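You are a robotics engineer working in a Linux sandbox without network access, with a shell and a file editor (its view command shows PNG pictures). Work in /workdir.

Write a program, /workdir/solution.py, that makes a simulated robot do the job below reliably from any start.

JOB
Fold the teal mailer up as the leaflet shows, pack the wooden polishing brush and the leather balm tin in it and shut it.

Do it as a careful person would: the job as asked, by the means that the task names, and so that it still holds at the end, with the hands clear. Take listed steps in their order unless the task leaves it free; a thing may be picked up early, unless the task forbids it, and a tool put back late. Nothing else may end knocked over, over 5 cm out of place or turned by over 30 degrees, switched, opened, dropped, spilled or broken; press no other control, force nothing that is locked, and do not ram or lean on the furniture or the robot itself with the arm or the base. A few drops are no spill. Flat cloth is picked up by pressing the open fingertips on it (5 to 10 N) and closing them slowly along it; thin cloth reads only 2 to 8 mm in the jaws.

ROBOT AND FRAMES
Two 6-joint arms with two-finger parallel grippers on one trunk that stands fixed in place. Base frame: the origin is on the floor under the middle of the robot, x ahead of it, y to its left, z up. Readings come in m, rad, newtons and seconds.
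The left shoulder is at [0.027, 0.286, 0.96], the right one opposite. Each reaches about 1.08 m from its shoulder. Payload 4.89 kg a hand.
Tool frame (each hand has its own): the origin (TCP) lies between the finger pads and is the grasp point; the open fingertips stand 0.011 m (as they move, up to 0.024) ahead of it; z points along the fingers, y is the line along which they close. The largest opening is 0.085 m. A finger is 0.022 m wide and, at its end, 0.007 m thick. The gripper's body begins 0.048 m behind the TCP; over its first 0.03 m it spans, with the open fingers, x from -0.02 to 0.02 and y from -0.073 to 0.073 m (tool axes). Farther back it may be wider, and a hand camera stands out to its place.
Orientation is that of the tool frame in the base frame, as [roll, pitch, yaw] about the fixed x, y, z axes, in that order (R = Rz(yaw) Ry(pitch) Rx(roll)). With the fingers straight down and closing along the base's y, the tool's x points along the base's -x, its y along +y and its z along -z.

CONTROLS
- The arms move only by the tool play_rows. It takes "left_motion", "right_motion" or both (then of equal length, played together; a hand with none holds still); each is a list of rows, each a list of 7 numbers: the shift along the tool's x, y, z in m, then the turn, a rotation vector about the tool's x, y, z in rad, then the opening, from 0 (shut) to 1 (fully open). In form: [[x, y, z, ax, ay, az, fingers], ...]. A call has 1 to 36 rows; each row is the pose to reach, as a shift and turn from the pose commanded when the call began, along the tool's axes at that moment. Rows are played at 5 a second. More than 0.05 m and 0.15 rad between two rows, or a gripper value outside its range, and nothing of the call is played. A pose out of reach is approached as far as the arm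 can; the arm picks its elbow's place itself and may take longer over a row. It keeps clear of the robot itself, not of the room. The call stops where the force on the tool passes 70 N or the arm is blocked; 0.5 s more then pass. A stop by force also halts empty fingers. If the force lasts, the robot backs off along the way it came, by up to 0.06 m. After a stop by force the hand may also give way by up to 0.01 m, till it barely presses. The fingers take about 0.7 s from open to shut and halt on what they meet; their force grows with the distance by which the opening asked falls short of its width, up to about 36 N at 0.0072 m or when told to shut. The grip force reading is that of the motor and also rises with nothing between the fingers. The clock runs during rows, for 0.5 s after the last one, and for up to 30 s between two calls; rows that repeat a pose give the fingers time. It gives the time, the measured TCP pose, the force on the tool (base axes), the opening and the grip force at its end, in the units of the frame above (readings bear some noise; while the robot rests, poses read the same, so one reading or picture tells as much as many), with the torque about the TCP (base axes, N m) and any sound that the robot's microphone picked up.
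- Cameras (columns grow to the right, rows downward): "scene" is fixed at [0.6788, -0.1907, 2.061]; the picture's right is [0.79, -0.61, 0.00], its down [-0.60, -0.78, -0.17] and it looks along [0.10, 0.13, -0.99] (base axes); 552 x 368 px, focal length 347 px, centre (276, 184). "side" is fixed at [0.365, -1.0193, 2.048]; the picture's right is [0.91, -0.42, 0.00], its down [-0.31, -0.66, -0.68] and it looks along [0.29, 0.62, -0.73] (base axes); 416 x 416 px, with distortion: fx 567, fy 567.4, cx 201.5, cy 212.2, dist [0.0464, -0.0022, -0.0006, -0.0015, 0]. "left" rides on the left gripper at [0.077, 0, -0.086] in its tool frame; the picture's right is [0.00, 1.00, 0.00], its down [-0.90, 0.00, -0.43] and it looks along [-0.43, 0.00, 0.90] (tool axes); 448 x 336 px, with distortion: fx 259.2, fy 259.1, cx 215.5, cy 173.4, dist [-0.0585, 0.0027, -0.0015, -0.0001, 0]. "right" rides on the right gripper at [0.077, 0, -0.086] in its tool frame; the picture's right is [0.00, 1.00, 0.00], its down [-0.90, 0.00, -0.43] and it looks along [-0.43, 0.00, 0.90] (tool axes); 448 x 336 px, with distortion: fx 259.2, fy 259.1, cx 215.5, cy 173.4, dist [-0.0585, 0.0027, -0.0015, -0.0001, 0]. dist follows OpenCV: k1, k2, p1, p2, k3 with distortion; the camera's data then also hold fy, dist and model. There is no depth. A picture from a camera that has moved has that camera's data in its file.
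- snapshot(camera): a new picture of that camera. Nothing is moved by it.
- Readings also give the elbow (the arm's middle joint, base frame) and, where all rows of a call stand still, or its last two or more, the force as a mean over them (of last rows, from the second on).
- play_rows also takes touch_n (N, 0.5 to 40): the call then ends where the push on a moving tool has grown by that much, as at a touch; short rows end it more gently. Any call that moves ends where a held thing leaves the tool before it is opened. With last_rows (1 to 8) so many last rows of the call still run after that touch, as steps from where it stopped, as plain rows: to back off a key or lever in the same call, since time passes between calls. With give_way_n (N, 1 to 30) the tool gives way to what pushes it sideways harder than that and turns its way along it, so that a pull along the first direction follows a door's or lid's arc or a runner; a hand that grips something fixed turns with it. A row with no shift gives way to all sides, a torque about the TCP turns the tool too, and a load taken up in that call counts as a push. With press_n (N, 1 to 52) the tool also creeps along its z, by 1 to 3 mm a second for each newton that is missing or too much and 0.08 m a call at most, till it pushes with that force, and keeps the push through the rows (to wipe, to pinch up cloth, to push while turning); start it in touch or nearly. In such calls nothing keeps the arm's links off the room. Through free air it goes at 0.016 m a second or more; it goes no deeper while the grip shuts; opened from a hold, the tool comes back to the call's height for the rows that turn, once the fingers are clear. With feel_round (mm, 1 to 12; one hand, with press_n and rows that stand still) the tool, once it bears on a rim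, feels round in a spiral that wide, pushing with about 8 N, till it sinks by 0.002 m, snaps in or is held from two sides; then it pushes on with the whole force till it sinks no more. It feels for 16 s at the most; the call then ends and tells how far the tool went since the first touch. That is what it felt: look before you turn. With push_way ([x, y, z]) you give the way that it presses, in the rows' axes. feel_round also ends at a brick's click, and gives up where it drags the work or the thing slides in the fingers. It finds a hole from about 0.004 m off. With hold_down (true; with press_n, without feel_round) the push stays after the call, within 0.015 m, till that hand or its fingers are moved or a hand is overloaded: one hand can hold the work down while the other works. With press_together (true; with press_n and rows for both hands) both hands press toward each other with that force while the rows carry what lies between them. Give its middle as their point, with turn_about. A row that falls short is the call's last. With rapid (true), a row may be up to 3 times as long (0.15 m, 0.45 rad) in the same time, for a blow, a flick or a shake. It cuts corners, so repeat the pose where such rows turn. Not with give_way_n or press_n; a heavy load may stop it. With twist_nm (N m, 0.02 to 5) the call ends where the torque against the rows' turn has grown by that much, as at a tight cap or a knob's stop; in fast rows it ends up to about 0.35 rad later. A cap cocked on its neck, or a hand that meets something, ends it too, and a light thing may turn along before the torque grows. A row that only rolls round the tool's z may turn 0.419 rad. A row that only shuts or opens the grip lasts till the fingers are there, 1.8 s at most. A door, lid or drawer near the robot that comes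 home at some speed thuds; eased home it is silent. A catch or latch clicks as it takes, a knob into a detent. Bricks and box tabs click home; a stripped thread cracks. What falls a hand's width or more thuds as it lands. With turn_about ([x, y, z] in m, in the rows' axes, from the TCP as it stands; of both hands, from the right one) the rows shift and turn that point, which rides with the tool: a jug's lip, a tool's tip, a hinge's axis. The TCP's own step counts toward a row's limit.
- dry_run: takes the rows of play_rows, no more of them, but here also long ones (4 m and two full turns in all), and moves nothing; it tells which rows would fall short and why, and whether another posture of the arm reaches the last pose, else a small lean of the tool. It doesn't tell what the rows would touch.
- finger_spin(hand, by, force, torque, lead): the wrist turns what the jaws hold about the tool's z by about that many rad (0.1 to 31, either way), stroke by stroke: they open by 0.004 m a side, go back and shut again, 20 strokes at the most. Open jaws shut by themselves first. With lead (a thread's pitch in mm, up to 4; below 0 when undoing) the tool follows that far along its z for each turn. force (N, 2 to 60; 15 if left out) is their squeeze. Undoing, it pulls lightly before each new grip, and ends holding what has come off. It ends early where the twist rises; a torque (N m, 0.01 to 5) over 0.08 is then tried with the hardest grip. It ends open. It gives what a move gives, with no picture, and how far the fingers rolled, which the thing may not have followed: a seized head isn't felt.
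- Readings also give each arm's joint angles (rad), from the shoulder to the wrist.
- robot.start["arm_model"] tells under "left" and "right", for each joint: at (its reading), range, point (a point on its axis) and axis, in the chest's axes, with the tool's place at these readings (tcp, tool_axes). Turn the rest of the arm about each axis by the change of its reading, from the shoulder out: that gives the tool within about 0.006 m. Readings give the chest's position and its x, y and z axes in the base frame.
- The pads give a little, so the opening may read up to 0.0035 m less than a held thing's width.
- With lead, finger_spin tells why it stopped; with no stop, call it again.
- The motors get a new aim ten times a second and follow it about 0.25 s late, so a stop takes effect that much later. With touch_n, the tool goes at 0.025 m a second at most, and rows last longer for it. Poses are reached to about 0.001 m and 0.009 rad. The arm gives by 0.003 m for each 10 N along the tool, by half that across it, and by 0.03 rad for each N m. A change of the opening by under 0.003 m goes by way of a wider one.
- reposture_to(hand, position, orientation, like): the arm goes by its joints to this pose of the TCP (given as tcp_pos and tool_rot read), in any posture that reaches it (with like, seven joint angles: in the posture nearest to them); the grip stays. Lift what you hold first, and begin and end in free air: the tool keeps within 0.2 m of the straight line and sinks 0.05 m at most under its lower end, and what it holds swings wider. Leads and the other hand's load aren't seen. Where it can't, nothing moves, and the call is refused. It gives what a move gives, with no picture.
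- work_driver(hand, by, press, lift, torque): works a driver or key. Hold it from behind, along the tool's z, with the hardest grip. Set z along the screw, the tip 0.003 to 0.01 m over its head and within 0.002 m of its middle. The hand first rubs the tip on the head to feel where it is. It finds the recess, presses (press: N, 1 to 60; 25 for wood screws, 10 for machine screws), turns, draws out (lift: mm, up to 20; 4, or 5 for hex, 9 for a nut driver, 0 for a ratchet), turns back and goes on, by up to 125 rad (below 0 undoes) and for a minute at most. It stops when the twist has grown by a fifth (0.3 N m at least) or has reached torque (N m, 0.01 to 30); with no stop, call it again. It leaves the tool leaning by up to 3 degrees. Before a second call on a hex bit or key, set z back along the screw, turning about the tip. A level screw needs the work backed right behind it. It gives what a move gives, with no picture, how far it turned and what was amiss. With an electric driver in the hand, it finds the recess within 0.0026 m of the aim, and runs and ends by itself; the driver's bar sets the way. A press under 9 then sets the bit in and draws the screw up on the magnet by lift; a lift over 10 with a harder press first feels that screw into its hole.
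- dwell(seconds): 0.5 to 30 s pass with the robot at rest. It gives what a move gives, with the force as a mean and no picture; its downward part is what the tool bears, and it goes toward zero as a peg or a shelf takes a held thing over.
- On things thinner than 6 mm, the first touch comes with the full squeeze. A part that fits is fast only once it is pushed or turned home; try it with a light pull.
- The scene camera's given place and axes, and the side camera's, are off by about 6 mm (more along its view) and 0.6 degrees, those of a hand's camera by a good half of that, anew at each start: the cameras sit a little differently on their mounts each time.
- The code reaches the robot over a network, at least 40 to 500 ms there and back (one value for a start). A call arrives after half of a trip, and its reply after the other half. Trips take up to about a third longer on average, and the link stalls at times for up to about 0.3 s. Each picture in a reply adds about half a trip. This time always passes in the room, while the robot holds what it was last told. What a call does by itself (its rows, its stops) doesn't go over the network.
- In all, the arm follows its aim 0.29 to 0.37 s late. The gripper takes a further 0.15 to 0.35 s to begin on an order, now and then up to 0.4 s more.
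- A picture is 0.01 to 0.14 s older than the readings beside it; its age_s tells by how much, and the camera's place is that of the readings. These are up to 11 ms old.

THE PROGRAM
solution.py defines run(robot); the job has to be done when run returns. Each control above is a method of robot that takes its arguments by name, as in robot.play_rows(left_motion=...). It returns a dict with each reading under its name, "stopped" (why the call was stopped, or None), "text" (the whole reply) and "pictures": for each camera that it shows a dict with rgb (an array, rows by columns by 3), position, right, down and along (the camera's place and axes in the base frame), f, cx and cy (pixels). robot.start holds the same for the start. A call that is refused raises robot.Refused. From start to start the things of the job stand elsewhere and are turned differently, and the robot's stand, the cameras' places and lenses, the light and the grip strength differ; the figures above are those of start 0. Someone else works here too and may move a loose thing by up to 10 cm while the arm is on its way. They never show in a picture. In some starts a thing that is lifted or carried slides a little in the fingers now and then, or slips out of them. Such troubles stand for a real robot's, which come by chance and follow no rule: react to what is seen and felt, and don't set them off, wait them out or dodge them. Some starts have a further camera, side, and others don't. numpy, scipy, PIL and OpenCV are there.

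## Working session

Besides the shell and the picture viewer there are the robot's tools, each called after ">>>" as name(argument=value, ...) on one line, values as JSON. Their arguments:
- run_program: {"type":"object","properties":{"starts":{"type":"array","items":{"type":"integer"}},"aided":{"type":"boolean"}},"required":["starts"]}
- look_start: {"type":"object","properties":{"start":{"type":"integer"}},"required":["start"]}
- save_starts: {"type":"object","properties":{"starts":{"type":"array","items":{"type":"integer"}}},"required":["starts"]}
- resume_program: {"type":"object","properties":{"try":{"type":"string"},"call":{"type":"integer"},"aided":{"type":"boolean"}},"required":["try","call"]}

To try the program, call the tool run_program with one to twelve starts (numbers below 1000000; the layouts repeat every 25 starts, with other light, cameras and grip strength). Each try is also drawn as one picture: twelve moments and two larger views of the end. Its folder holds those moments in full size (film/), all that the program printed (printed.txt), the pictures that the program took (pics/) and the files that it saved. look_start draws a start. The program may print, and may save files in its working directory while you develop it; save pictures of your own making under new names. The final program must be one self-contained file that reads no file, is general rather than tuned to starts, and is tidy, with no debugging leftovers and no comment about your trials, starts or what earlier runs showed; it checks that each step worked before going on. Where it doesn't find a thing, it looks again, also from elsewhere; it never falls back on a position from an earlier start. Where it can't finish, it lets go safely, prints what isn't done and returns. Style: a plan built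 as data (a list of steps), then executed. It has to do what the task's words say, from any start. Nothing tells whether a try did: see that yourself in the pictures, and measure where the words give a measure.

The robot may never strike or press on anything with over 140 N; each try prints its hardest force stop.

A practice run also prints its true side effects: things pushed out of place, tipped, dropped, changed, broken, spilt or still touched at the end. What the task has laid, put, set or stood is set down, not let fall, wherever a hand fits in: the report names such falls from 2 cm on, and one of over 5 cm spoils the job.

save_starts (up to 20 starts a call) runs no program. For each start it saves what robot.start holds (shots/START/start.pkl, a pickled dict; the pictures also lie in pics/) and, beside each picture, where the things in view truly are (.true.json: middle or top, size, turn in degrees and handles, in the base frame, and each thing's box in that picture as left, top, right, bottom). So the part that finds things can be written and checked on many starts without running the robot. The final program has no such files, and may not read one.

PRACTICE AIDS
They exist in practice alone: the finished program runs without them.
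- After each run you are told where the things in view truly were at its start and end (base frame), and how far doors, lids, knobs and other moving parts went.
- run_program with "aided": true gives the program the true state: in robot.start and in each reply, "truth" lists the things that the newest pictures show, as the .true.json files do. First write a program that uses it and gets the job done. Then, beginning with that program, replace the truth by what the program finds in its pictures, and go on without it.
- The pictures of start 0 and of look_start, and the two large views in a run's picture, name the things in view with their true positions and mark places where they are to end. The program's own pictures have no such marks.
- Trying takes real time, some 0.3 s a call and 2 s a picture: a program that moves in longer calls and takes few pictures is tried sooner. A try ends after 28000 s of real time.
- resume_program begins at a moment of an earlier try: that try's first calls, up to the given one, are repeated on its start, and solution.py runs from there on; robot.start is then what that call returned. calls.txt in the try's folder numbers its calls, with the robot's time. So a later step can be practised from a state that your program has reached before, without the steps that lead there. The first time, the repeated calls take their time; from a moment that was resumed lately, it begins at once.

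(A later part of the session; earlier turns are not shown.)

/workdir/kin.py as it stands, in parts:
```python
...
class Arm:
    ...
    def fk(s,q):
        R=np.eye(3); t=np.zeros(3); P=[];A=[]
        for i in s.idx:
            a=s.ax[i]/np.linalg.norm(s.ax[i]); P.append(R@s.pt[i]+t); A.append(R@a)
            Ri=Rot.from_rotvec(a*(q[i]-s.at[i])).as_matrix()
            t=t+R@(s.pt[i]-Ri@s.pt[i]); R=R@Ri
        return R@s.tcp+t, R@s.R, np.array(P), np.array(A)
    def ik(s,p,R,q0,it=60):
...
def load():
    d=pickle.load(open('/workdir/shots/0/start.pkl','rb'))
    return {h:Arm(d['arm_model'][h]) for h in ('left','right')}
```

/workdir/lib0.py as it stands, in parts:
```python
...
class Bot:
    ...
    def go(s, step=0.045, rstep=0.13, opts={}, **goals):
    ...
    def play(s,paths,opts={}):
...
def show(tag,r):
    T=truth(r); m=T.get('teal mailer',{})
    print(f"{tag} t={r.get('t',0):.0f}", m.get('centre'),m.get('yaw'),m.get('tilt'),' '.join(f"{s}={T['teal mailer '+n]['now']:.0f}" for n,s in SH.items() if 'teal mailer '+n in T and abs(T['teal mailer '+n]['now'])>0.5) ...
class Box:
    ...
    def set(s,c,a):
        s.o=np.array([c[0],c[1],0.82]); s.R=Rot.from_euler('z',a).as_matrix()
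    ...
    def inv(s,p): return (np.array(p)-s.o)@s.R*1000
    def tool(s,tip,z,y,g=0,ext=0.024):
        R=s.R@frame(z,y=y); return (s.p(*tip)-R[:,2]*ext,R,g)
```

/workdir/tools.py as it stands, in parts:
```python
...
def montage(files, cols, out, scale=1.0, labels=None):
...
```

View /workdir/v/m.png

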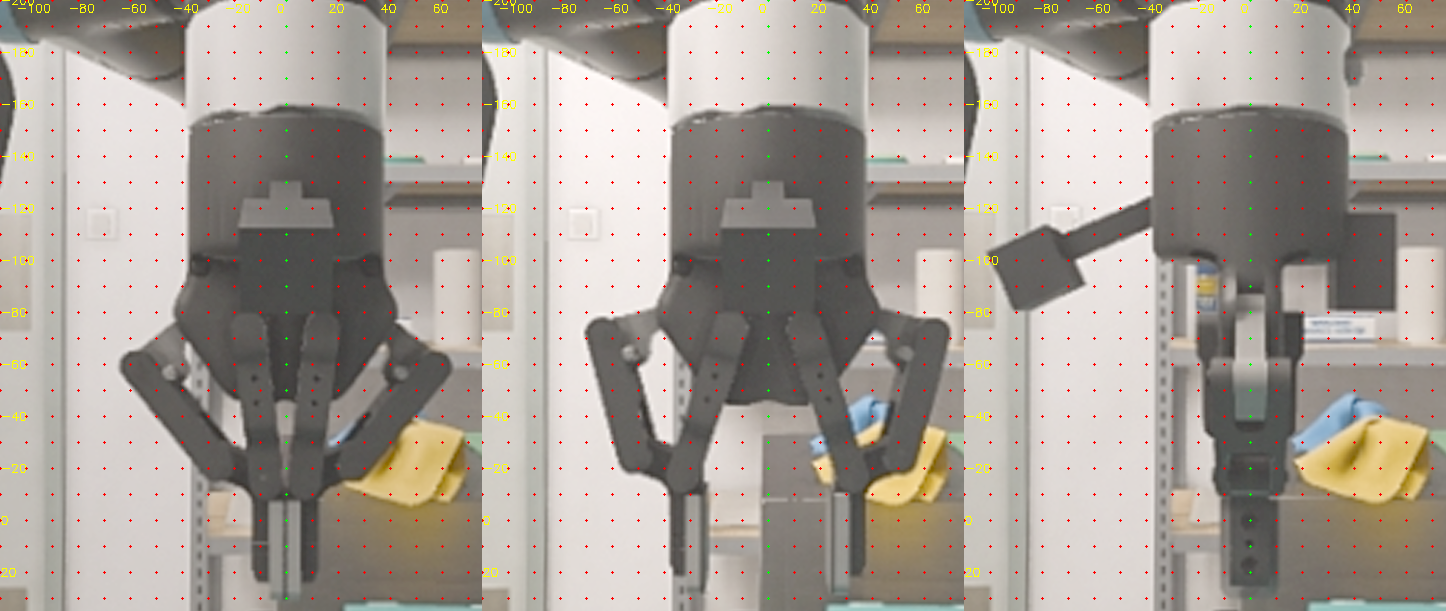

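```bash
cd /workdir; cat > rep.py <<'E'
"""My own rough model of the cell (measured dimensions), for designing motions."""
import numpy as np, mujoco, cv2, pickle, copy
from scipy.spatial.transform import Rotation as Rot
from kin import load
TZ=0.82
def sym(P): return P+[(u,-v) for u,v in P]
EAR=[(67,100),(67,155),(71,159.5),(109,159.5),(122,136),(124.5,100)]
WING=[(128,91.5),(130,100),(135,111.5),(150,128),(165,138),(182,146),(225,146),(243,91.5)]
def fl(P,su=1,sv=1): return [(u*su,v*sv) for u,v in P]
# name: parent, pivot(u,v), axis, polygon, crease length
PAN={'front wall':('base',(-63.5,0),(0,1,0),sym([(-63.5,100),(-127,100)]),200),
 'back wall':('base',(63.5,0),(0,-1,0),sym([(63.5,100),(126.5,100)]),200),
 'lid':('back wall',(126.5,0),(0,-1,0),sym([(126.5,91.5),(250.3,91.5)]),183),
 'tuck flap':('lid',(250.3,0),(0,-1,0),sym([(250.3,87.5),(290,87.5),(302,82),(307.5,70)]),175)}
for n,s in (('left',1),('right',-1)):
    PAN[n+' front ear']=('front wall',(-96,99.9*s),(s,0,0),fl(EAR,-1,s),58)
    PAN[n+' back ear']=('back wall',(96,99.9*s),(s,0,0),fl(EAR,1,s),58)
    PAN[n+' lid wing']=('lid',(187,91.5*s),(s,0,0),fl(WING,1,s),115)
    PAN[n+' outer wall']=('base',(0,103.3*s),(s,0,0),fl([(-65,103.3),(65,103.3),(65,166.2),(-65,166.2)],1,s),130)
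    PAN[n+' wall top']=(n+' outer wall',(0,166.2*s),(s,0,0),fl([(-61,166.2),(61,166.2),(61,172.9),(-61,172.9)],1,s),122)
    PAN[n+' inner wall']=(n+' wall top',(0,172.9*s),(s,0,0),fl([(-61,172.9),(61,172.9),(58,233.3),(-58,233.3)],1,s),122)
def S(a): return ' '.join(f'{x:.6g}' for x in np.ravel(a))
def build(box,brush,tin,muf,mut,muc):
    meshes=[]
    def mesh(V): meshes.append(f'<mesh name="m{len(meshes)}" vertex="{S(np.array(V)/1000)}"/>'); return f'm{len(meshes)-1}'
    def body(n):
        par,pv,ax,P,L=PAN[n]; pp=(0,0) if par=='base' else PAN[par][1]
        m=mesh([(u-pv[0],v-pv[1],z) for u,v in P for z in (-1.45,1.45)])
        x=f'<body name="{n}" pos="{S(np.r_[np.subtract(pv,pp),0]/1000)}"><joint name="{n}" axis="{S(ax)}" range="-1.5 3.05" armature="{L*2e-7}" damping="{L*1.5e-5}"/><geom name="{n}" class="card" type="mesh" mesh="{m}"/>'
        return x+''.join(body(k) for k in PAN if PAN[k][0]==n)+'</body>'
    def hand(h):
        x=f'<body name="{h}_t" mocap="true"><site name="{h}_t"/></body><body name="{h}" gravcomp="1"><joint type="free" name="{h}" /><inertial pos="0 0 0" mass="2" diaginertia=".01 .01 .01"/><site name="{h}"/>'
        m=mesh([(a*x_,b*y_,z) for x_,y_,z in ((14,15,-48),(20,42,-85),(30,37,-100)) for a in (1,-1) for b in (1,-1)])
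        x+=f'<geom name="{h} palm" class="h" type="mesh" mesh="{m}"/><geom name="{h} wrist" class="h" type="cylinder" size=".038 .1" pos="0 0 -.2"/>'
        x+=f'<geom name="{h} camera" class="h" type="box" size=".014 .018 .014" pos=".083 0 -.097" euler="0 -0.44 0"/><geom name="{h} bracket" class="h" type="capsule" size=".006" fromto=".035 0 -.12 .075 0 -.102"/><geom name="{h} block" class="h" type="box" size=".012 .018 .019" pos="-.044 0 -.099"/>'
        for s in (1,-1):
            m=mesh([(a*w,s*y,z) for y,z,w in ((-1,38.4,7.5),(5.5,38.4,7.5),(5.5,6,13.5),(24,-4,13.5),(18,-12,13.5),(-6,-5,13.5),(-1,7,13.5)) for a in (1,-1)])
            x+=f'<body name="{h}{s}" gravcomp="1"><inertial pos="0 0 0" mass=".1" diaginertia="1e-4 1e-4 1e-4"/><joint name="{h}{s}y" type="slide" axis="0 {s} 0" armature=".5"/><joint name="{h}{s}z" type="slide" axis="0 0 1" armature=".5"/><geom name="{h} pad{s}" class="h" rgba=".7 .7 .7 1" type="box" size=".011 .0034 .01875" pos="0 {s*-.0041} .02565"/><geom name="{h} foll{s}" class="h" type="mesh" mesh="{m}"/></body>'
            for nm,py,pz,sz,ps in (('link',13.2,-77.5,'.0195 .0055 .03','0 0 .028'),('coup',0,0,'.013 .006 .03','0 0 .025')):
                x+=f'<body name="{h}{s}{nm}" pos="0 {s*py/1000} {pz/1000}"><geom name="{h} {nm}{s}" class="h" type="box" size="{sz}" pos="{ps}" mass="1e-6"/></body>'
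        x+='</body>'
        for i in range(4): x+=f'<body name="{h}a{i}" mocap="true"><geom name="{h} arm{i}" type="capsule" size="{[.055,.04,.04,.04][i]} {[.21,.196,.085,.07][i]}" contype="0" conaffinity="0" rgba=".6 .7 .8 1"/></body>'
        return x
    act=''
    for h in ('left','right'):
        for i,(k,c) in enumerate(((6700,230),(6700,230),(3300,160),(33,1.1),(33,1.1),(33,1.1))):
            act+=f'<position name="{h}{i}" site="{h}" refsite="{h}_t" gear="{S(np.eye(6)[i])}" kp="{k}" kv="{c}"/>'
        for s in (1,-1): act+=f'<position name="{h}{s}y" joint="{h}{s}y" kp="10000" kv="120" forcerange="-36 36"/><position name="{h}{s}z" joint="{h}{s}z" kp="40000" kv="250"/>'
    q=lambda a:S([np.cos(a/2),0,0,np.sin(a/2)])
    W=f'''<geom name="table" type="box" size=".4 .9 .02" pos="1.0 0 {TZ-.02}" rgba=".3 .3 .3 1" friction="{mut}" priority="1" contype="7" conaffinity="7"/><geom type="plane" size="3 3 1" rgba=".6 .55 .5 1"/>
<body name="base" pos="{box[0]} {box[1]} {TZ+.0015}" quat="{q(box[2])}"><freejoint name="base"/><geom name="base" class="card" type="box" size=".0635 .1033 .00145"/>{''.join(body(k) for k in PAN if PAN[k][0]=='base')}</body>
<body name="brush" pos="{brush[0]} {brush[1]} {TZ+.0146}" quat="{q(brush[2])}"><freejoint name="brush"/><geom name="brush" type="box" size=".055 .016 .0145" mass=".05" rgba=".8 .55 .3 1"/></body>
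<body name="tin" pos="{tin[0]} {tin[1]} {TZ+.0121}"><freejoint name="tin"/><geom name="tin" type="cylinder" size=".027 .012" mass=".06" rgba=".1 .4 .15 1"/></body>{hand('left')}{hand('right')}'''
    eq=''.join(f'<connect name="{n}" body1="{n} inner wall" body2="base" anchor="0 {s*.0604} 0" active="false" solref=".01 1"/>' for n,s in (('left',1),('right',-1)))
    ex=''.join(f'<exclude body1="{h}1" body2="{h}-1"/>' for h in ('left','right'))
    return f'''<mujoco><compiler angle="radian"/><option timestep="0.001" integrator="implicitfast" cone="elliptic" impratio="10"/>
<default><geom solref=".004 1" solimp=".95 .99 .001" friction="{muc}"/><default class="card"><geom density="170" rgba=".2 .65 .6 1"/></default><default class="h"><geom rgba=".25 .25 .3 1" friction="{muf}" priority="2"/></default></default>
<asset>{''.join(meshes)}</asset><worldbody>{W}</worldbody><equality>{eq}</equality><contact>{ex}</contact><actuator>{act}</actuator></mujoco>'''
H=('left','right')
class Refused(Exception): pass
class Rep:
    Refused=Refused
    def __init__(s,box=(0.689,-0.041,0.035),brush=(0.834,-0.378,0),tin=(0.765,0.296),muf=0.7,mut=0.4,muc=0.4,plateau=1.0,verbose=True):
        s.m=m=mujoco.MjModel.from_xml_string(build(box,brush,tin,muf,mut,muc)); s.d=d=mujoco.MjData(m)
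        s.arm=load(); s.q={h:s.arm[h].at.copy() for h in H}; s.plateau=plateau; s.verbose=verbose
        s.names=list(PAN); s.j=np.array([m.joint(n).id for n in PAN]); s.qa=m.jnt_qposadr[s.j]; s.L=np.array([PAN[n][4] for n in PAN])/1000
        s.mx=np.zeros(len(PAN)); s.cmd={}; s.lag={}; s.g={}; s.gt={}; s.hold={h:None for h in H}; s.frames=[]; s.rec=None; s.lock={h:False for h in H}
        for i,n in enumerate(('left','right')): m.eq_data[i,3:6]=[0,(.0966,-.0966)[i],.0025]
        for h,p in (('left',[0.55,0.2,1.1]),('right',[0.55,-0.25,1.1])):
            R=np.diag([-1.,1,-1]); s.cmd[h]=(np.array(p),R); s.lag[h]=(np.array(p),Rot.from_matrix(R)); s.g[h]=s.gt[h]=1.0
            a=m.joint(h).qposadr[0]; d.qpos[a:a+7]=np.r_[p,0,0,1,0]
            for k in (1,-1): d.joint(f'{h}{k}y').qpos=.05; d.joint(f'{h}{k}z').qpos=-.0334
        s.stat={}; s.warn=set(); s.tick({h:s.cmd[h] for h in H}); s.start=s.reply(None); s.start['arm_model']=pickle.load(open('/workdir/shots/0/start.pkl','rb'))['arm_model']
    def force(s,h):
        a=s.m.actuator(h+'0').id; return -s.lag[h][1].as_matrix()@s.d.actuator_force[a:a+3]
    def pose(s,h): b=s.d.body(h); return b.xpos.copy(), b.xmat.reshape(3,3).copy()
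    def tick(s,aim,dt=0.01):
        m,d=s.m,s.d
        for h in H:
            p,R=aim[h]; p0,r0=s.lag[h]; k=dt/0.1
            s.lag[h]=(p0+(p-p0)*k, r0*Rot.from_rotvec((r0.inv()*Rot.from_matrix(R)).as_rotvec()*k))
            i=m.body(h+'_t').mocapid[0]; d.mocap_pos[i]=s.lag[h][0]; d.mocap_quat[i]=s.lag[h][1].as_quat(scalar_first=True)
            s.g[h]+=np.clip(s.gt[h]-s.g[h],-dt/0.7,dt/0.7)
            for k in (1,-1):
                y=d.joint(f'{h}{k}y').qpos[0]; Ly=np.clip(y-.0132,-.01,.038); z=-.0775+np.sqrt(.0575**2-Ly**2)
                d.actuator(f'{h}{k}y').ctrl=.0075+s.g[h]*.0425; d.actuator(f'{h}{k}z').ctrl=z
                a=np.arcsin(Ly/.0575); m.body(f'{h}{k}link').quat=[np.cos(a/2),-k*np.sin(a/2),0,0]
                th=.7-a-.13; e=np.array([.0306+.0318*np.cos(th),-.0835+.0318*np.sin(th)]); f=np.array([y+.018,z-.0065]); a=np.arctan2(*(f-e))
                b=m.body(f'{h}{k}coup'); b.pos=[0,k*e[0],e[1]]; b.quat=[np.cos(a/2),-k*np.sin(a/2),0,0]
        q=d.qpos[s.qa]; s.mx=np.maximum(s.mx,q); rest=np.maximum(0,0.555*(s.mx-np.radians(9)))
        m.qpos_spring[s.qa]=rest; m.jnt_stiffness[s.j]=s.L*np.minimum(3.8,s.plateau/np.maximum(s.mx-rest,1e-3))
        mujoco.mj_step(m,d,10)
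        for i,h in enumerate(H):
            if not s.lock[h]:
                b=d.body(h+' inner wall'); c=d.body('base')
                e=c.xmat.reshape(3,3).T@(b.xpos+b.xmat.reshape(3,3)@m.eq_data[i,:3]-c.xpos)-m.eq_data[i,3:6]
                if np.linalg.norm(e)<.002: s.lock[h]=True; d.eq_active[i]=1; s.sound.append('click')
        n=round(d.time*100)
        if n%5==0:
            f=np.zeros(6); acc={}
            for i in range(d.ncon):
                c=d.contact[i]; a,b=m.geom(c.geom1).name,m.geom(c.geom2).name
                ha,hb=m.geom_priority[c.geom1]==2,m.geom_priority[c.geom2]==2
                if ha or hb:
                    if hb: a,b=b,a
                    mujoco.mj_contactForce(m,d,i,f); k=a.rstrip('-1')+'>'+b; acc[k]=acc.get(k,0)+f[0]
            for k,v in acc.items(): s.stat[k]=max(s.stat.get(k,0),v)
        if n%20==0: s.arms()
        if s.rec and n%s.rec==0: s.keep()
    sound=[]
    def arms(s):
        seg={}
        for h in H:
            p,R=s.lag[h][0],s.lag[h][1].as_matrix(); q,e=s.arm[h].ik(p,R,s.q[h],it=12); s.q[h]=q
            if e>.002: s.warn.add(h+' out of reach')
            if abs(np.sin(q[5]))<.2: s.warn.add(h+' wrist singular')
            if q[3]<.25: s.warn.add(h+' stretched')
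            _,_,P,A=s.arm[h].fk(q); o=P[3]-P[2]; o=A[2]*(o@A[2])
            u=(P[4]-P[3])/np.linalg.norm(P[4]-P[3]); w=(P[5]-P[4])/np.linalg.norm(P[5]-P[4])
            seg[h]=[(P[1],P[2],.055),(P[2]+o,P[3],.04),(P[3]-u*.03,P[4]+u*.01,.04),(P[4]-w*.04,P[5],.04),(P[5]-R[:,2]*.02,p-R[:,2]*.12,.04),(p-R[:,2]*.06+R[:,1]*.045,p-R[:,2]*.06-R[:,1]*.045,.025),(p-R[:,2]*.06,p,.02),(p+R@[.083,0,-.097],p+R@[.04,0,-.12],.02)]
            for i in range(4):
                a,b,_=seg[h][i]; k=s.m.body(f'{h}a{i}').mocapid[0]; s.d.mocap_pos[k]=(a+b)/2; qq=np.zeros(4); mujoco.mju_quatZ2Vec(qq,b-a); s.d.mocap_quat[k]=qq
                if min(a[2],b[2])-.045<TZ and max(a[0],b[0])>.55: s.warn.add(f'{h} arm{i} near table')
        t=np.linspace(0,1,12)[:,None]
        pts={h:(np.concatenate([a+(b-a)*t for a,b,r in seg[h]]),np.repeat([r for a,b,r in seg[h]],12)) for h in H}
        Dm=np.linalg.norm(pts['left'][0][:,None]-pts['right'][0][None],axis=2)-pts['left'][1][:,None]-pts['right'][1][None]
        s.gap=min(getattr(s,'gap',9),Dm.min())
    def play_rows(s,left_motion=None,right_motion=None,touch_n=None,press_n=None,push_way=(0,0,1),hold_down=False,**kw):
        M={h:np.array(r,float) for h,r in zip(H,(left_motion,right_motion)) if r is not None}; c0=dict(s.cmd); s.sound=[]; stopped=None
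        dur=np.full(len(next(iter(M.values()))),0.2); assert len(dur)<=36
        for h,r in M.items():
            s.hold[h]=None; r=M[h]=np.r_[[np.r_[np.zeros(6),s.gt[h]]],r]; dp=np.linalg.norm(np.diff(r[:,:3],axis=0),axis=1)
            rv=(Rot.from_rotvec(r[:-1,3:6]).inv()*Rot.from_rotvec(r[1:,3:6])).as_rotvec(); da=np.linalg.norm(rv,axis=1); roll=np.linalg.norm(rv[:,:2],axis=1)<1e-3
            k=3 if kw.get('rapid') else 1
            if dp.max()>.05*k+1e-9 or (da>np.where(roll,.419,.15*k)).any(): raise Refused(f'row too long {dp.max()} {da.max()}')
            if touch_n: dur=np.maximum(dur,dp/.025)
            dur=np.where((dp<1e-6)&(da<1e-6),np.maximum(dur,np.abs(np.diff(r[:,6]))*.7+.3*(np.diff(r[:,6])!=0)),dur)
        f0={h:s.force(h) for h in M}; creep={h:0. for h in M}; off={h:np.zeros(3) for h in M}
        def creeping():
            for h in M if press_n else ():
                w=c0[h][1]@np.array(push_way,float); w/=np.linalg.norm(w); f=-s.force(h)@w
                off[h]=off[h]+w*np.clip((press_n-f)*.0012,-.02,.02)*.01
        for i,T in enumerate(dur):
            n=int(round(T/.01))
            for k in range(1,n+1):
                creeping()
                for h,r in M.items():
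                    x=r[i]+(r[i+1]-r[i])*k/n; ra,rb=Rot.from_rotvec(r[i,3:6]),Rot.from_rotvec(r[i+1,3:6])
                    s.cmd[h]=(c0[h][0]+c0[h][1]@x[:3]+off[h],c0[h][1]@(ra*Rot.from_rotvec((ra.inv()*rb).as_rotvec()*k/n)).as_matrix()); s.gt[h]=r[i+1,6] if k>=15 or i and r[i,6]==r[i+1,6] else s.gt[h]
                s.tick(s.cmd)
                for h in M:
                    if np.linalg.norm(s.force(h))>70: stopped='force'
                    if touch_n and np.linalg.norm(s.force(h)-f0[h])>touch_n: stopped='the force on the tool changed by as much as was asked'
                if stopped: break
            if stopped:
                for h in M: s.cmd[h]=s.pose(h)
                break
        for k in range(65):
            if press_n and not stopped:
                o=dict(off); creeping()
                for h in M: s.cmd[h]=(s.cmd[h][0]+off[h]-o[h],s.cmd[h][1])
            s.tick(s.cmd)
        return s.reply(stopped)
    def dwell(s,seconds):
        for k in range(int(seconds*100)): s.tick(s.cmd)
        return s.reply(None)
    def snapshot(s,camera): r=s.reply(None); return r
    def boxpose(s):
        b=s.d.body('base'); R=b.xmat.reshape(3,3); return b.xpos.copy(),np.arctan2(R[1,0],R[0,0]),np.degrees(np.arccos(min(1,R[2,2])))
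    def reply(s,stopped):
        r={'stopped':stopped,'t':s.d.time,'text':' '.join(s.sound),'pictures':{}}
        for h in H:
            p,R=s.pose(h); r[h+'_tcp_pos']=p.tolist(); r[h+'_tool_rot']=Rot.from_matrix(R).as_euler('xyz').tolist(); r[h+'_contact_force']=s.force(h).round(1).tolist()
            r[h+'_width']=float(s.d.joint(h+'1y').qpos[0]+s.d.joint(h+'-1y').qpos[0]-.015); r[h+'_joint angles']=s.q[h].round(2).tolist(); r[h+'_grasp_force']=abs(float(s.d.actuator(h+'1y').force[0]))
        p,a,t=s.boxpose(); T=[dict(name='teal mailer',centre=p.round(4).tolist(),yaw=round(np.degrees(a)-90,1),tilt=round(t))]
        T+=[dict(name='teal mailer '+n,now=np.degrees(s.d.qpos[a])) for n,a in zip(PAN,s.qa)]
        for n,k,o in (('wooden polishing brush','brush',-90),('leather balm tin','tin',0)):
            b=s.d.body(k); T.append(dict(name=n,centre=b.xpos.round(4).tolist(),yaw=np.degrees(np.arctan2(b.xmat[3],b.xmat[0]))+o))
        r['truth']=T; return r
    def report(s):
        t='   contacts '+', '.join(f'{k}:{v:.0f}' for k,v in s.stat.items() if v>.3)+f' | gap {getattr(s,"gap",9)*1000:.0f} '+' '.join(s.warn); s.stat={}; s.warn=set(); s.gap=9; return t
    def render(s,eye,at,W=330,Hh=270,f=520):
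        m,d=s.m,s.d; mujoco.mj_forward(m,d); eye=np.array(eye,float); a=at-eye; a/=np.linalg.norm(a); r=np.cross(a,[0,0,1]); r/=np.linalg.norm(r); dn=np.cross(a,r)
        U,V=np.meshgrid(np.arange(W)-W/2,np.arange(Hh)-Hh/2); Dv=(a+U[...,None]*r/f+V[...,None]*dn/f).reshape(-1,3); Dv/=np.linalg.norm(Dv,axis=1)[:,None]
        g=np.zeros(len(Dv),np.int32); dist=np.zeros(len(Dv)); N=np.zeros(Dv.size)
        mujoco.mj_multiRay(m,d,eye,Dv.ravel(),None,1,-1,g,dist,N,len(Dv),5)
        N=N.reshape(-1,3); sh=.55+.3*np.abs(N@[.3,.5,.81])+.25*np.abs((N*Dv).sum(1)); im=(m.geom_rgba[g,:3]*sh[:,None]).reshape(Hh,W,3); g=g.reshape(Hh,W)
        e=(g!=np.roll(g,1,0))|(g!=np.roll(g,1,1)); im[e]*=.55
        return (np.clip(im[...,::-1],0,1)*255).astype(np.uint8)
    views=[(-.45,.45,.5)]
    def keep(s,tag=''):
        c=s.boxpose()[0]+[0,0,.06]
        for v in s.views:
            im=s.render(c+v,c).copy(); cv2.putText(im,f'{s.d.time:.1f} {tag}',(3,14),0,.45,(0,255,255),1); s.frames.append(im)
    def sheet(s,cols=4,out='/workdir/v/m.png'):
        from tools import montage; montage(s.frames,cols,out); s.frames=[]
E
python3 - <<'E'
import time
from rep import *
r=Rep(); t=time.time(); r.dwell(2); print(time.time()-t); 
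import lib0
b=lib0.Bot(r); X=lib0.Box(r.start)
b.go(right=X.tool((20,-45,4),[0,0,-1],[0,1,0],1,0.011),left=X.tool((90,172,12),[0,0,-1],[0,1,0]))
x=b.play({'right':[(*b.cmd['right'],1)]*4},dict(press_n=35,hold_down=True)); lib0.show('a',x); print(r.report())
t=time.time(); r.views=[(-.45,.45,.5),(-.7,0,.1)]; r.keep(); print(time.time()-t); r.sheet(2)
E
```

```text
0.4969625473022461
a t=6 [0.689, -0.041, 0.8214] -88.0 0  FL [0.0, -0.0, -0.0] FR [-0.0, -0.0, 35.1]
   contacts right pad>base:35 | gap 97 
0.17855167388916016
```

View /workdir/v/m.png

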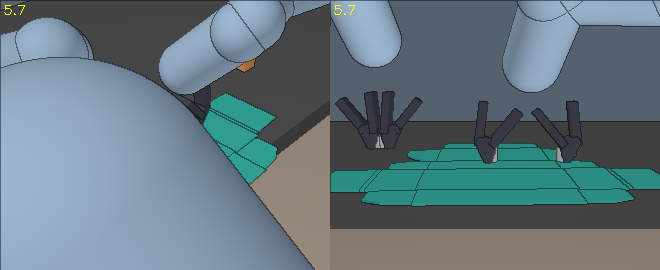

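```bash
cd /workdir; python3 - <<'E'
s=open('rep.py').read()
s=s.replace('''x+=f'<geom name="{h} palm"''','''x+=f'<body name="{h}b"><geom mass="1e-6" name="{h} palm"''').replace('<geom name="{h} wrist"','<geom mass="1e-6" name="{h} wrist"').replace('<geom name="{h} camera"','<geom mass="1e-6" name="{h} camera"').replace('<geom name="{h} bracket"','<geom mass="1e-6" name="{h} bracket"').replace('<geom name="{h} block"','<geom mass="1e-6" name="{h} block"').replace('pos="-.044 0 -.099"/>','pos="-.044 0 -.099"/></body>')
s=s.replace('contype="0" conaffinity="0" rgba=".6 .7 .8 1"','contype="0" conaffinity="0" group="1" rgba=".6 .7 .8 1"').replace("Dv.ravel(),None,1","Dv.ravel(),np.array([1,s.showarms,0,0,0,0],np.uint8),1").replace("    views=[","    showarms=0\n    views=[")
s=s.replace("len(Dv),5)","len(Dv),1e6)").replace("<inertial pos=\"0 0 0\" mass=\".1\" diaginertia=\"1e-4 1e-4 1e-4\"/>","").replace('<geom name="{h} pad{s}"','<geom mass=".05" name="{h} pad{s}"').replace('<geom name="{h} foll{s}"','<geom mass=".05" name="{h} foll{s}"')
open('rep.py','w').write(s)
E
mkdir -p src; cat > src/a_motion.py <<'E'
import numpy as np
import cv2
from scipy.spatial.transform import Rotation

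HANDS = ("left", "right")
SIDE = {"left": 1, "right": -1}
OTHER = {"left": "right", "right": "left"}
JAWS = 85.0          # widest opening, mm
PAD = 11.0           # half a finger's width, mm
FINGER = 6.5         # a finger's thickness at its end, mm


class Failed(Exception):
    """A step could not be done."""


def cos(deg):
    return np.cos(np.radians(deg))


def sin(deg):
    return np.sin(np.radians(deg))


def ramp(x, x0, x1):
    """0 before x0, 1 after x1, linear in between."""
    return float(np.clip((x - x0) / (x1 - x0), 0, 1))


def tip_reach(gap):
    """How far the fingertips stand ahead of the TCP at this opening (mm)."""
    return np.sqrt(57.5 ** 2 - (gap / 2 - 5.7) ** 2) - 33.1


def attitude(camera, lean=(0, 0)):
    """Fingers down, the hand camera toward the bearing `camera`, the wrist then leant by `lean` (degrees along u, v)."""
    down = np.array([[cos(camera), sin(camera), 0], [sin(camera), -cos(camera), 0], [0, 0, -1]])
    return Rotation.from_rotvec(np.radians([-lean[1], lean[0], 0])).as_matrix() @ down


class Frame:
    """A frame on the counter top, in mm: u ahead, v to the left, w up."""

    def __init__(self, x, y, z, yaw):
        self.origin = np.array([x, y, z], float)
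        self.yaw = float(yaw)
        self.R = Rotation.from_euler("z", yaw, degrees=True).as_matrix()

    def world(self, points):
        return self.origin + np.asarray(points, float) @ self.R.T / 1000

    def local(self, points):
        return (np.asarray(points, float) - self.origin) @ self.R * 1000

    def pose(self, place, camera, lean=(0, 0), gap=0.0, point=(0, 0), side=1):
        """Hand pose that puts `point` of the fingertips' plane (tool x, y) at `place`; side -1 mirrors it in v."""
        R = self.R @ attitude(side * camera, (lean[0], side * lean[1]))
        offset = np.array([point[0], side * point[1], tip_reach(gap)]) / 1000
        return self.world([place[0], side * place[1], place[2]]) - R @ offset, R, gap


def between(a, b, step=45.0):
    """Poses from a (left out) to b, at most `step` mm and one row's turn apart."""
    turn = Rotation.from_matrix(a[1].T @ b[1]).as_rotvec()
    most = 0.41 if np.hypot(turn[0], turn[1]) < 1e-5 else 0.145
    n = int(np.ceil(max(np.linalg.norm(b[0] - a[0]) * 1000 / step, np.linalg.norm(turn) / most, 1)))
    return [(a[0] + (b[0] - a[0]) * k / n, a[1] @ Rotation.from_rotvec(turn * k / n).as_matrix(), b[2])
            for k in range(1, n + 1)]


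def lifted(pose, mm):
    return pose[0] + [0, 0, mm / 1000], pose[1], pose[2]


class Hands:
    """Keeps the commanded poses and turns lists of poses into rows."""

    def __init__(self, robot):
        self.robot = robot
        self.reply = robot.start
        self.aim = {h: (*self.measured(h), min(JAWS, self.width(h))) for h in HANDS}

    def measured(self, hand):
        return (np.array(self.reply[hand + "_tcp_pos"]),
                Rotation.from_euler("xyz", self.reply[hand + "_tool_rot"]).as_matrix())

    def width(self, hand):
        return self.reply[hand + "_width"] * 1000

    def force(self, hand):
        return np.array(self.reply.get(hand + "_mean force", self.reply[hand + "_contact_force"]))

    def move(self, left=None, right=None, step=45.0, **options):
        """Takes each hand through its list of poses, both at once. Returns why it stopped, or None."""
        paths = {}
        for hand, poses in zip(HANDS, (left, right)):
            if poses:
                stations = [self.aim[hand]] + list(poses)
                paths[hand] = [p for a, b in zip(stations, stations[1:]) for p in between(a, b, step)]
        count = max(len(p) for p in paths.values())
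        for first in range(0, count, 36):
            rows, ends = {}, {}
            for hand, path in paths.items():
                part = (path + path[-1:] * count)[first:min(first + 36, count)]
                p0, R0, _ = self.aim[hand]
                rows[hand + "_motion"] = [
                    [*map(float, R0.T @ (p - p0)), *map(float, Rotation.from_matrix(R0.T @ R).as_rotvec()), gap / JAWS]
                    for p, R, gap in part]
                ends[hand] = part[-1]
            self.reply = self.robot.play_rows(**rows, **options)
            self.aim.update(ends)
            if self.reply["stopped"] or "press_n" in options:
                for hand in paths:
                    self.aim[hand] = (*self.measured(hand), ends[hand][2])
            if self.reply["stopped"]:
                return self.reply["stopped"]
        return None

    def one(self, hand, poses, **options):
        return self.move(**{hand: poses}, **options)

    def press_down(self, hand, newtons):
        way = self.aim[hand][1].T @ [0, 0, -1]
        self.one(hand, [self.aim[hand]] * 3, press_n=newtons, hold_down=True, push_way=[float(x) for x in way])
E
cat > src/c_fold.py <<'E'


# The mailer's dimensions in its own frame (mm): creases and free edges.
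HALF_DEPTH, HALF_WIDTH, HEIGHT, CARD = 63.5, 103.3, 63.0, 3.0
EAR_CREASE, SIDE_LENGTH, WALL_TOP = 100.0, 130.0, 6.7


def edge_arc(angle, length, squeeze, slide):
    """Where a fingertip must be (outward of the crease, up) to swing a panel by its free edge.

    It first presses the edge toward the crease, then slides `slide` mm down behind the panel."""
    edge = length - squeeze * (1 - ramp(angle, 50, 90))
    under = slide * ramp(angle, 45, 90)
    if angle <= 90:
        return edge * cos(angle) + CARD / 2 * sin(angle), max(edge * sin(angle) - under, 0) - 0.3
    edge -= under
    return edge * cos(angle) + CARD / 2 * sin(angle), CARD / 2 + edge * sin(angle) - CARD / 2 * cos(angle)


def raise_back_wall(job):
    box, hands = job.box, job.hands
    hold = lambda w: box.pose((-30, -45, w), 180, (-55, 0), JAWS, (PAD, 0))
    def at(out, up, tilt=4):
        return box.pose((HALF_DEPTH + out, 116, up), 90, (tilt, 0), JAWS, (0, JAWS / 2))
    hands.move(left=[at(185, 60), at(185, 8)], right=[hold(50), hold(8)])
    hands.move(left=[at(182, 0)], right=[hold(CARD)])
    hands.press_down("right", 30)
    job.log('held')
    arc = lambda angles: [at(*edge_arc(a, 175, 4, 22)) for a in angles]
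    hands.one("left", [at(177, -0.3)] + arc([0, 0, 1.5, 3, 6, 10, 15, 22, 30]))
    job.log('30')
    hands.one("left", arc([40, 50, 60, 70, 80, 90]))
    job.log('90')
    hands.one("left", arc([100, 110, 120, 130, 137, 143]))
    job.log('143')
    hands.one("left", arc([130, 115, 100, 85]) + [at(75, 150), at(75, 215)])
    job.log('rel')
E
cat > dev.py <<'E'
SH={'front wall':'F','back wall':'B','lid':'Lid','tuck flap':'T','left front ear':'lfe','right front ear':'rfe','left back ear':'lbe','right back ear':'rbe','left outer wall':'lo','right outer wall':'ro','left wall top':'lt','right wall top':'rt','left inner wall':'li','right inner wall':'ri','left lid wing':'lw','right lid wing':'rw'}
def truth(r): return {t['name']:t for t in r.get('truth',[])}
class DevJob:
    def __init__(s,robot):
        s.robot=robot; s.hands=Hands(robot); s.T={}; s.rep=hasattr(robot,'report'); s.pic=False
        if 'left_tcp_pos' in robot.start: s.true_box()
    def true_box(s):
        m=truth(s.hands.reply)['teal mailer']; s.box=Frame(*m['centre'][:2],0.82,m['yaw']+90)
    def log(s,tag):
        r=s.hands.reply; T=truth(r); m=T.get('teal mailer')
        b=(s.box.local(m['centre']).round().astype(int).tolist(),round(m['yaw']+90-s.box.yaw),m['tilt']) if m else None
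        print(f"{tag} t={r.get('t',0):.0f}",b,' '.join(f"{k}={T['teal mailer '+n]['now']:.0f}" for n,k in SH.items() if 'teal mailer '+n in T and abs(T['teal mailer '+n]['now'])>1.5),'L',s.hands.force('left').round().astype(int).tolist(),'R',s.hands.force('right').round().astype(int).tolist(),(r['stopped'] or '')[:60],*[l[:110] for l in r['text'].split('\n') if l and not l.startswith(('t:','left_','right_','chest','left joints','right joints','stopped'))])
        if s.rep:
            print(s.robot.report())
            if s.pic: s.robot.keep(tag)
E
cat > rr.py <<'E'
import glob,pickle,copy,numpy as np,mujoco
from rep import Rep
def load():
    g={}; exec(''.join(open(f).read() for f in sorted(glob.glob('/workdir/src/[a-y]_*.py')))+open('/workdir/dev.py').read(),g); return g
def save(r,name):
    d={k:copy.deepcopy(getattr(r,k)) for k in ('mx','cmd','lag','g','gt','lock','q')}; d.update(qpos=r.d.qpos.copy(),eq=r.d.eq_active.copy(),t=r.d.time); pickle.dump(d,open(f'/workdir/v/{name}.pk','wb'))
def restore(name,**kw):
    r=Rep(**kw); d=pickle.load(open(f'/workdir/v/{name}.pk','rb')); r.d.qpos[:]=d.pop('qpos'); r.d.eq_active[:]=d.pop('eq'); r.d.time=d.pop('t'); r.d.qvel[:]=0
    for k,v in d.items(): setattr(r,k,v)
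    am=r.start['arm_model']; r.start=r.dwell(.2); r.start['arm_model']=am; r.report(); return r
def job(r,g,pic=True):
    j=g['DevJob'](r); j.pic=pic
    for h in ('left','right'): j.hands.aim[h]=(*r.cmd[h],r.gt[h]*85)
    return j
E
python3 - <<'E'
from rr import *
g=load(); r=Rep(box=(0.67,0.0,0)); r.views=[(-.15,.6,.25)]; j=job(r,g)
g['raise_back_wall'](j); r.sheet(3); save(r,'back')
E
```

```text
held t=5 ([0, 0, 1], 0, 0)  L [0, 0, 1] R [6, 0, 30] 
   contacts left pad>table:1, right pad>base:32 | gap 163 
30 t=8 ([-2, 0, 1], 0, 0) B=18 Lid=17 lw=2 L [3, 1, 0] R [0, -1, 28] 
   contacts left pad>table:4, right pad>base:30, left pad>left lid wing:9 | gap 209 
90 t=10 ([-2, 0, 1], 0, 0) B=6 Lid=9 L [0, 0, 0] R [0, 0, 28] 
   contacts right pad>base:28, left pad>left lid wing:4 | gap 152 
143 t=12 ([-2, 0, 1], 0, 0) B=6 Lid=9 L [0, 0, 0] R [0, 0, 28] 
   contacts right pad>base:28 | gap 88 
rel t=14 ([-2, 0, 1], 0, 0) B=6 Lid=9 L [0, 0, 0] R [0, 0, 28] 
   contacts right pad>base:28 | gap 89 
```

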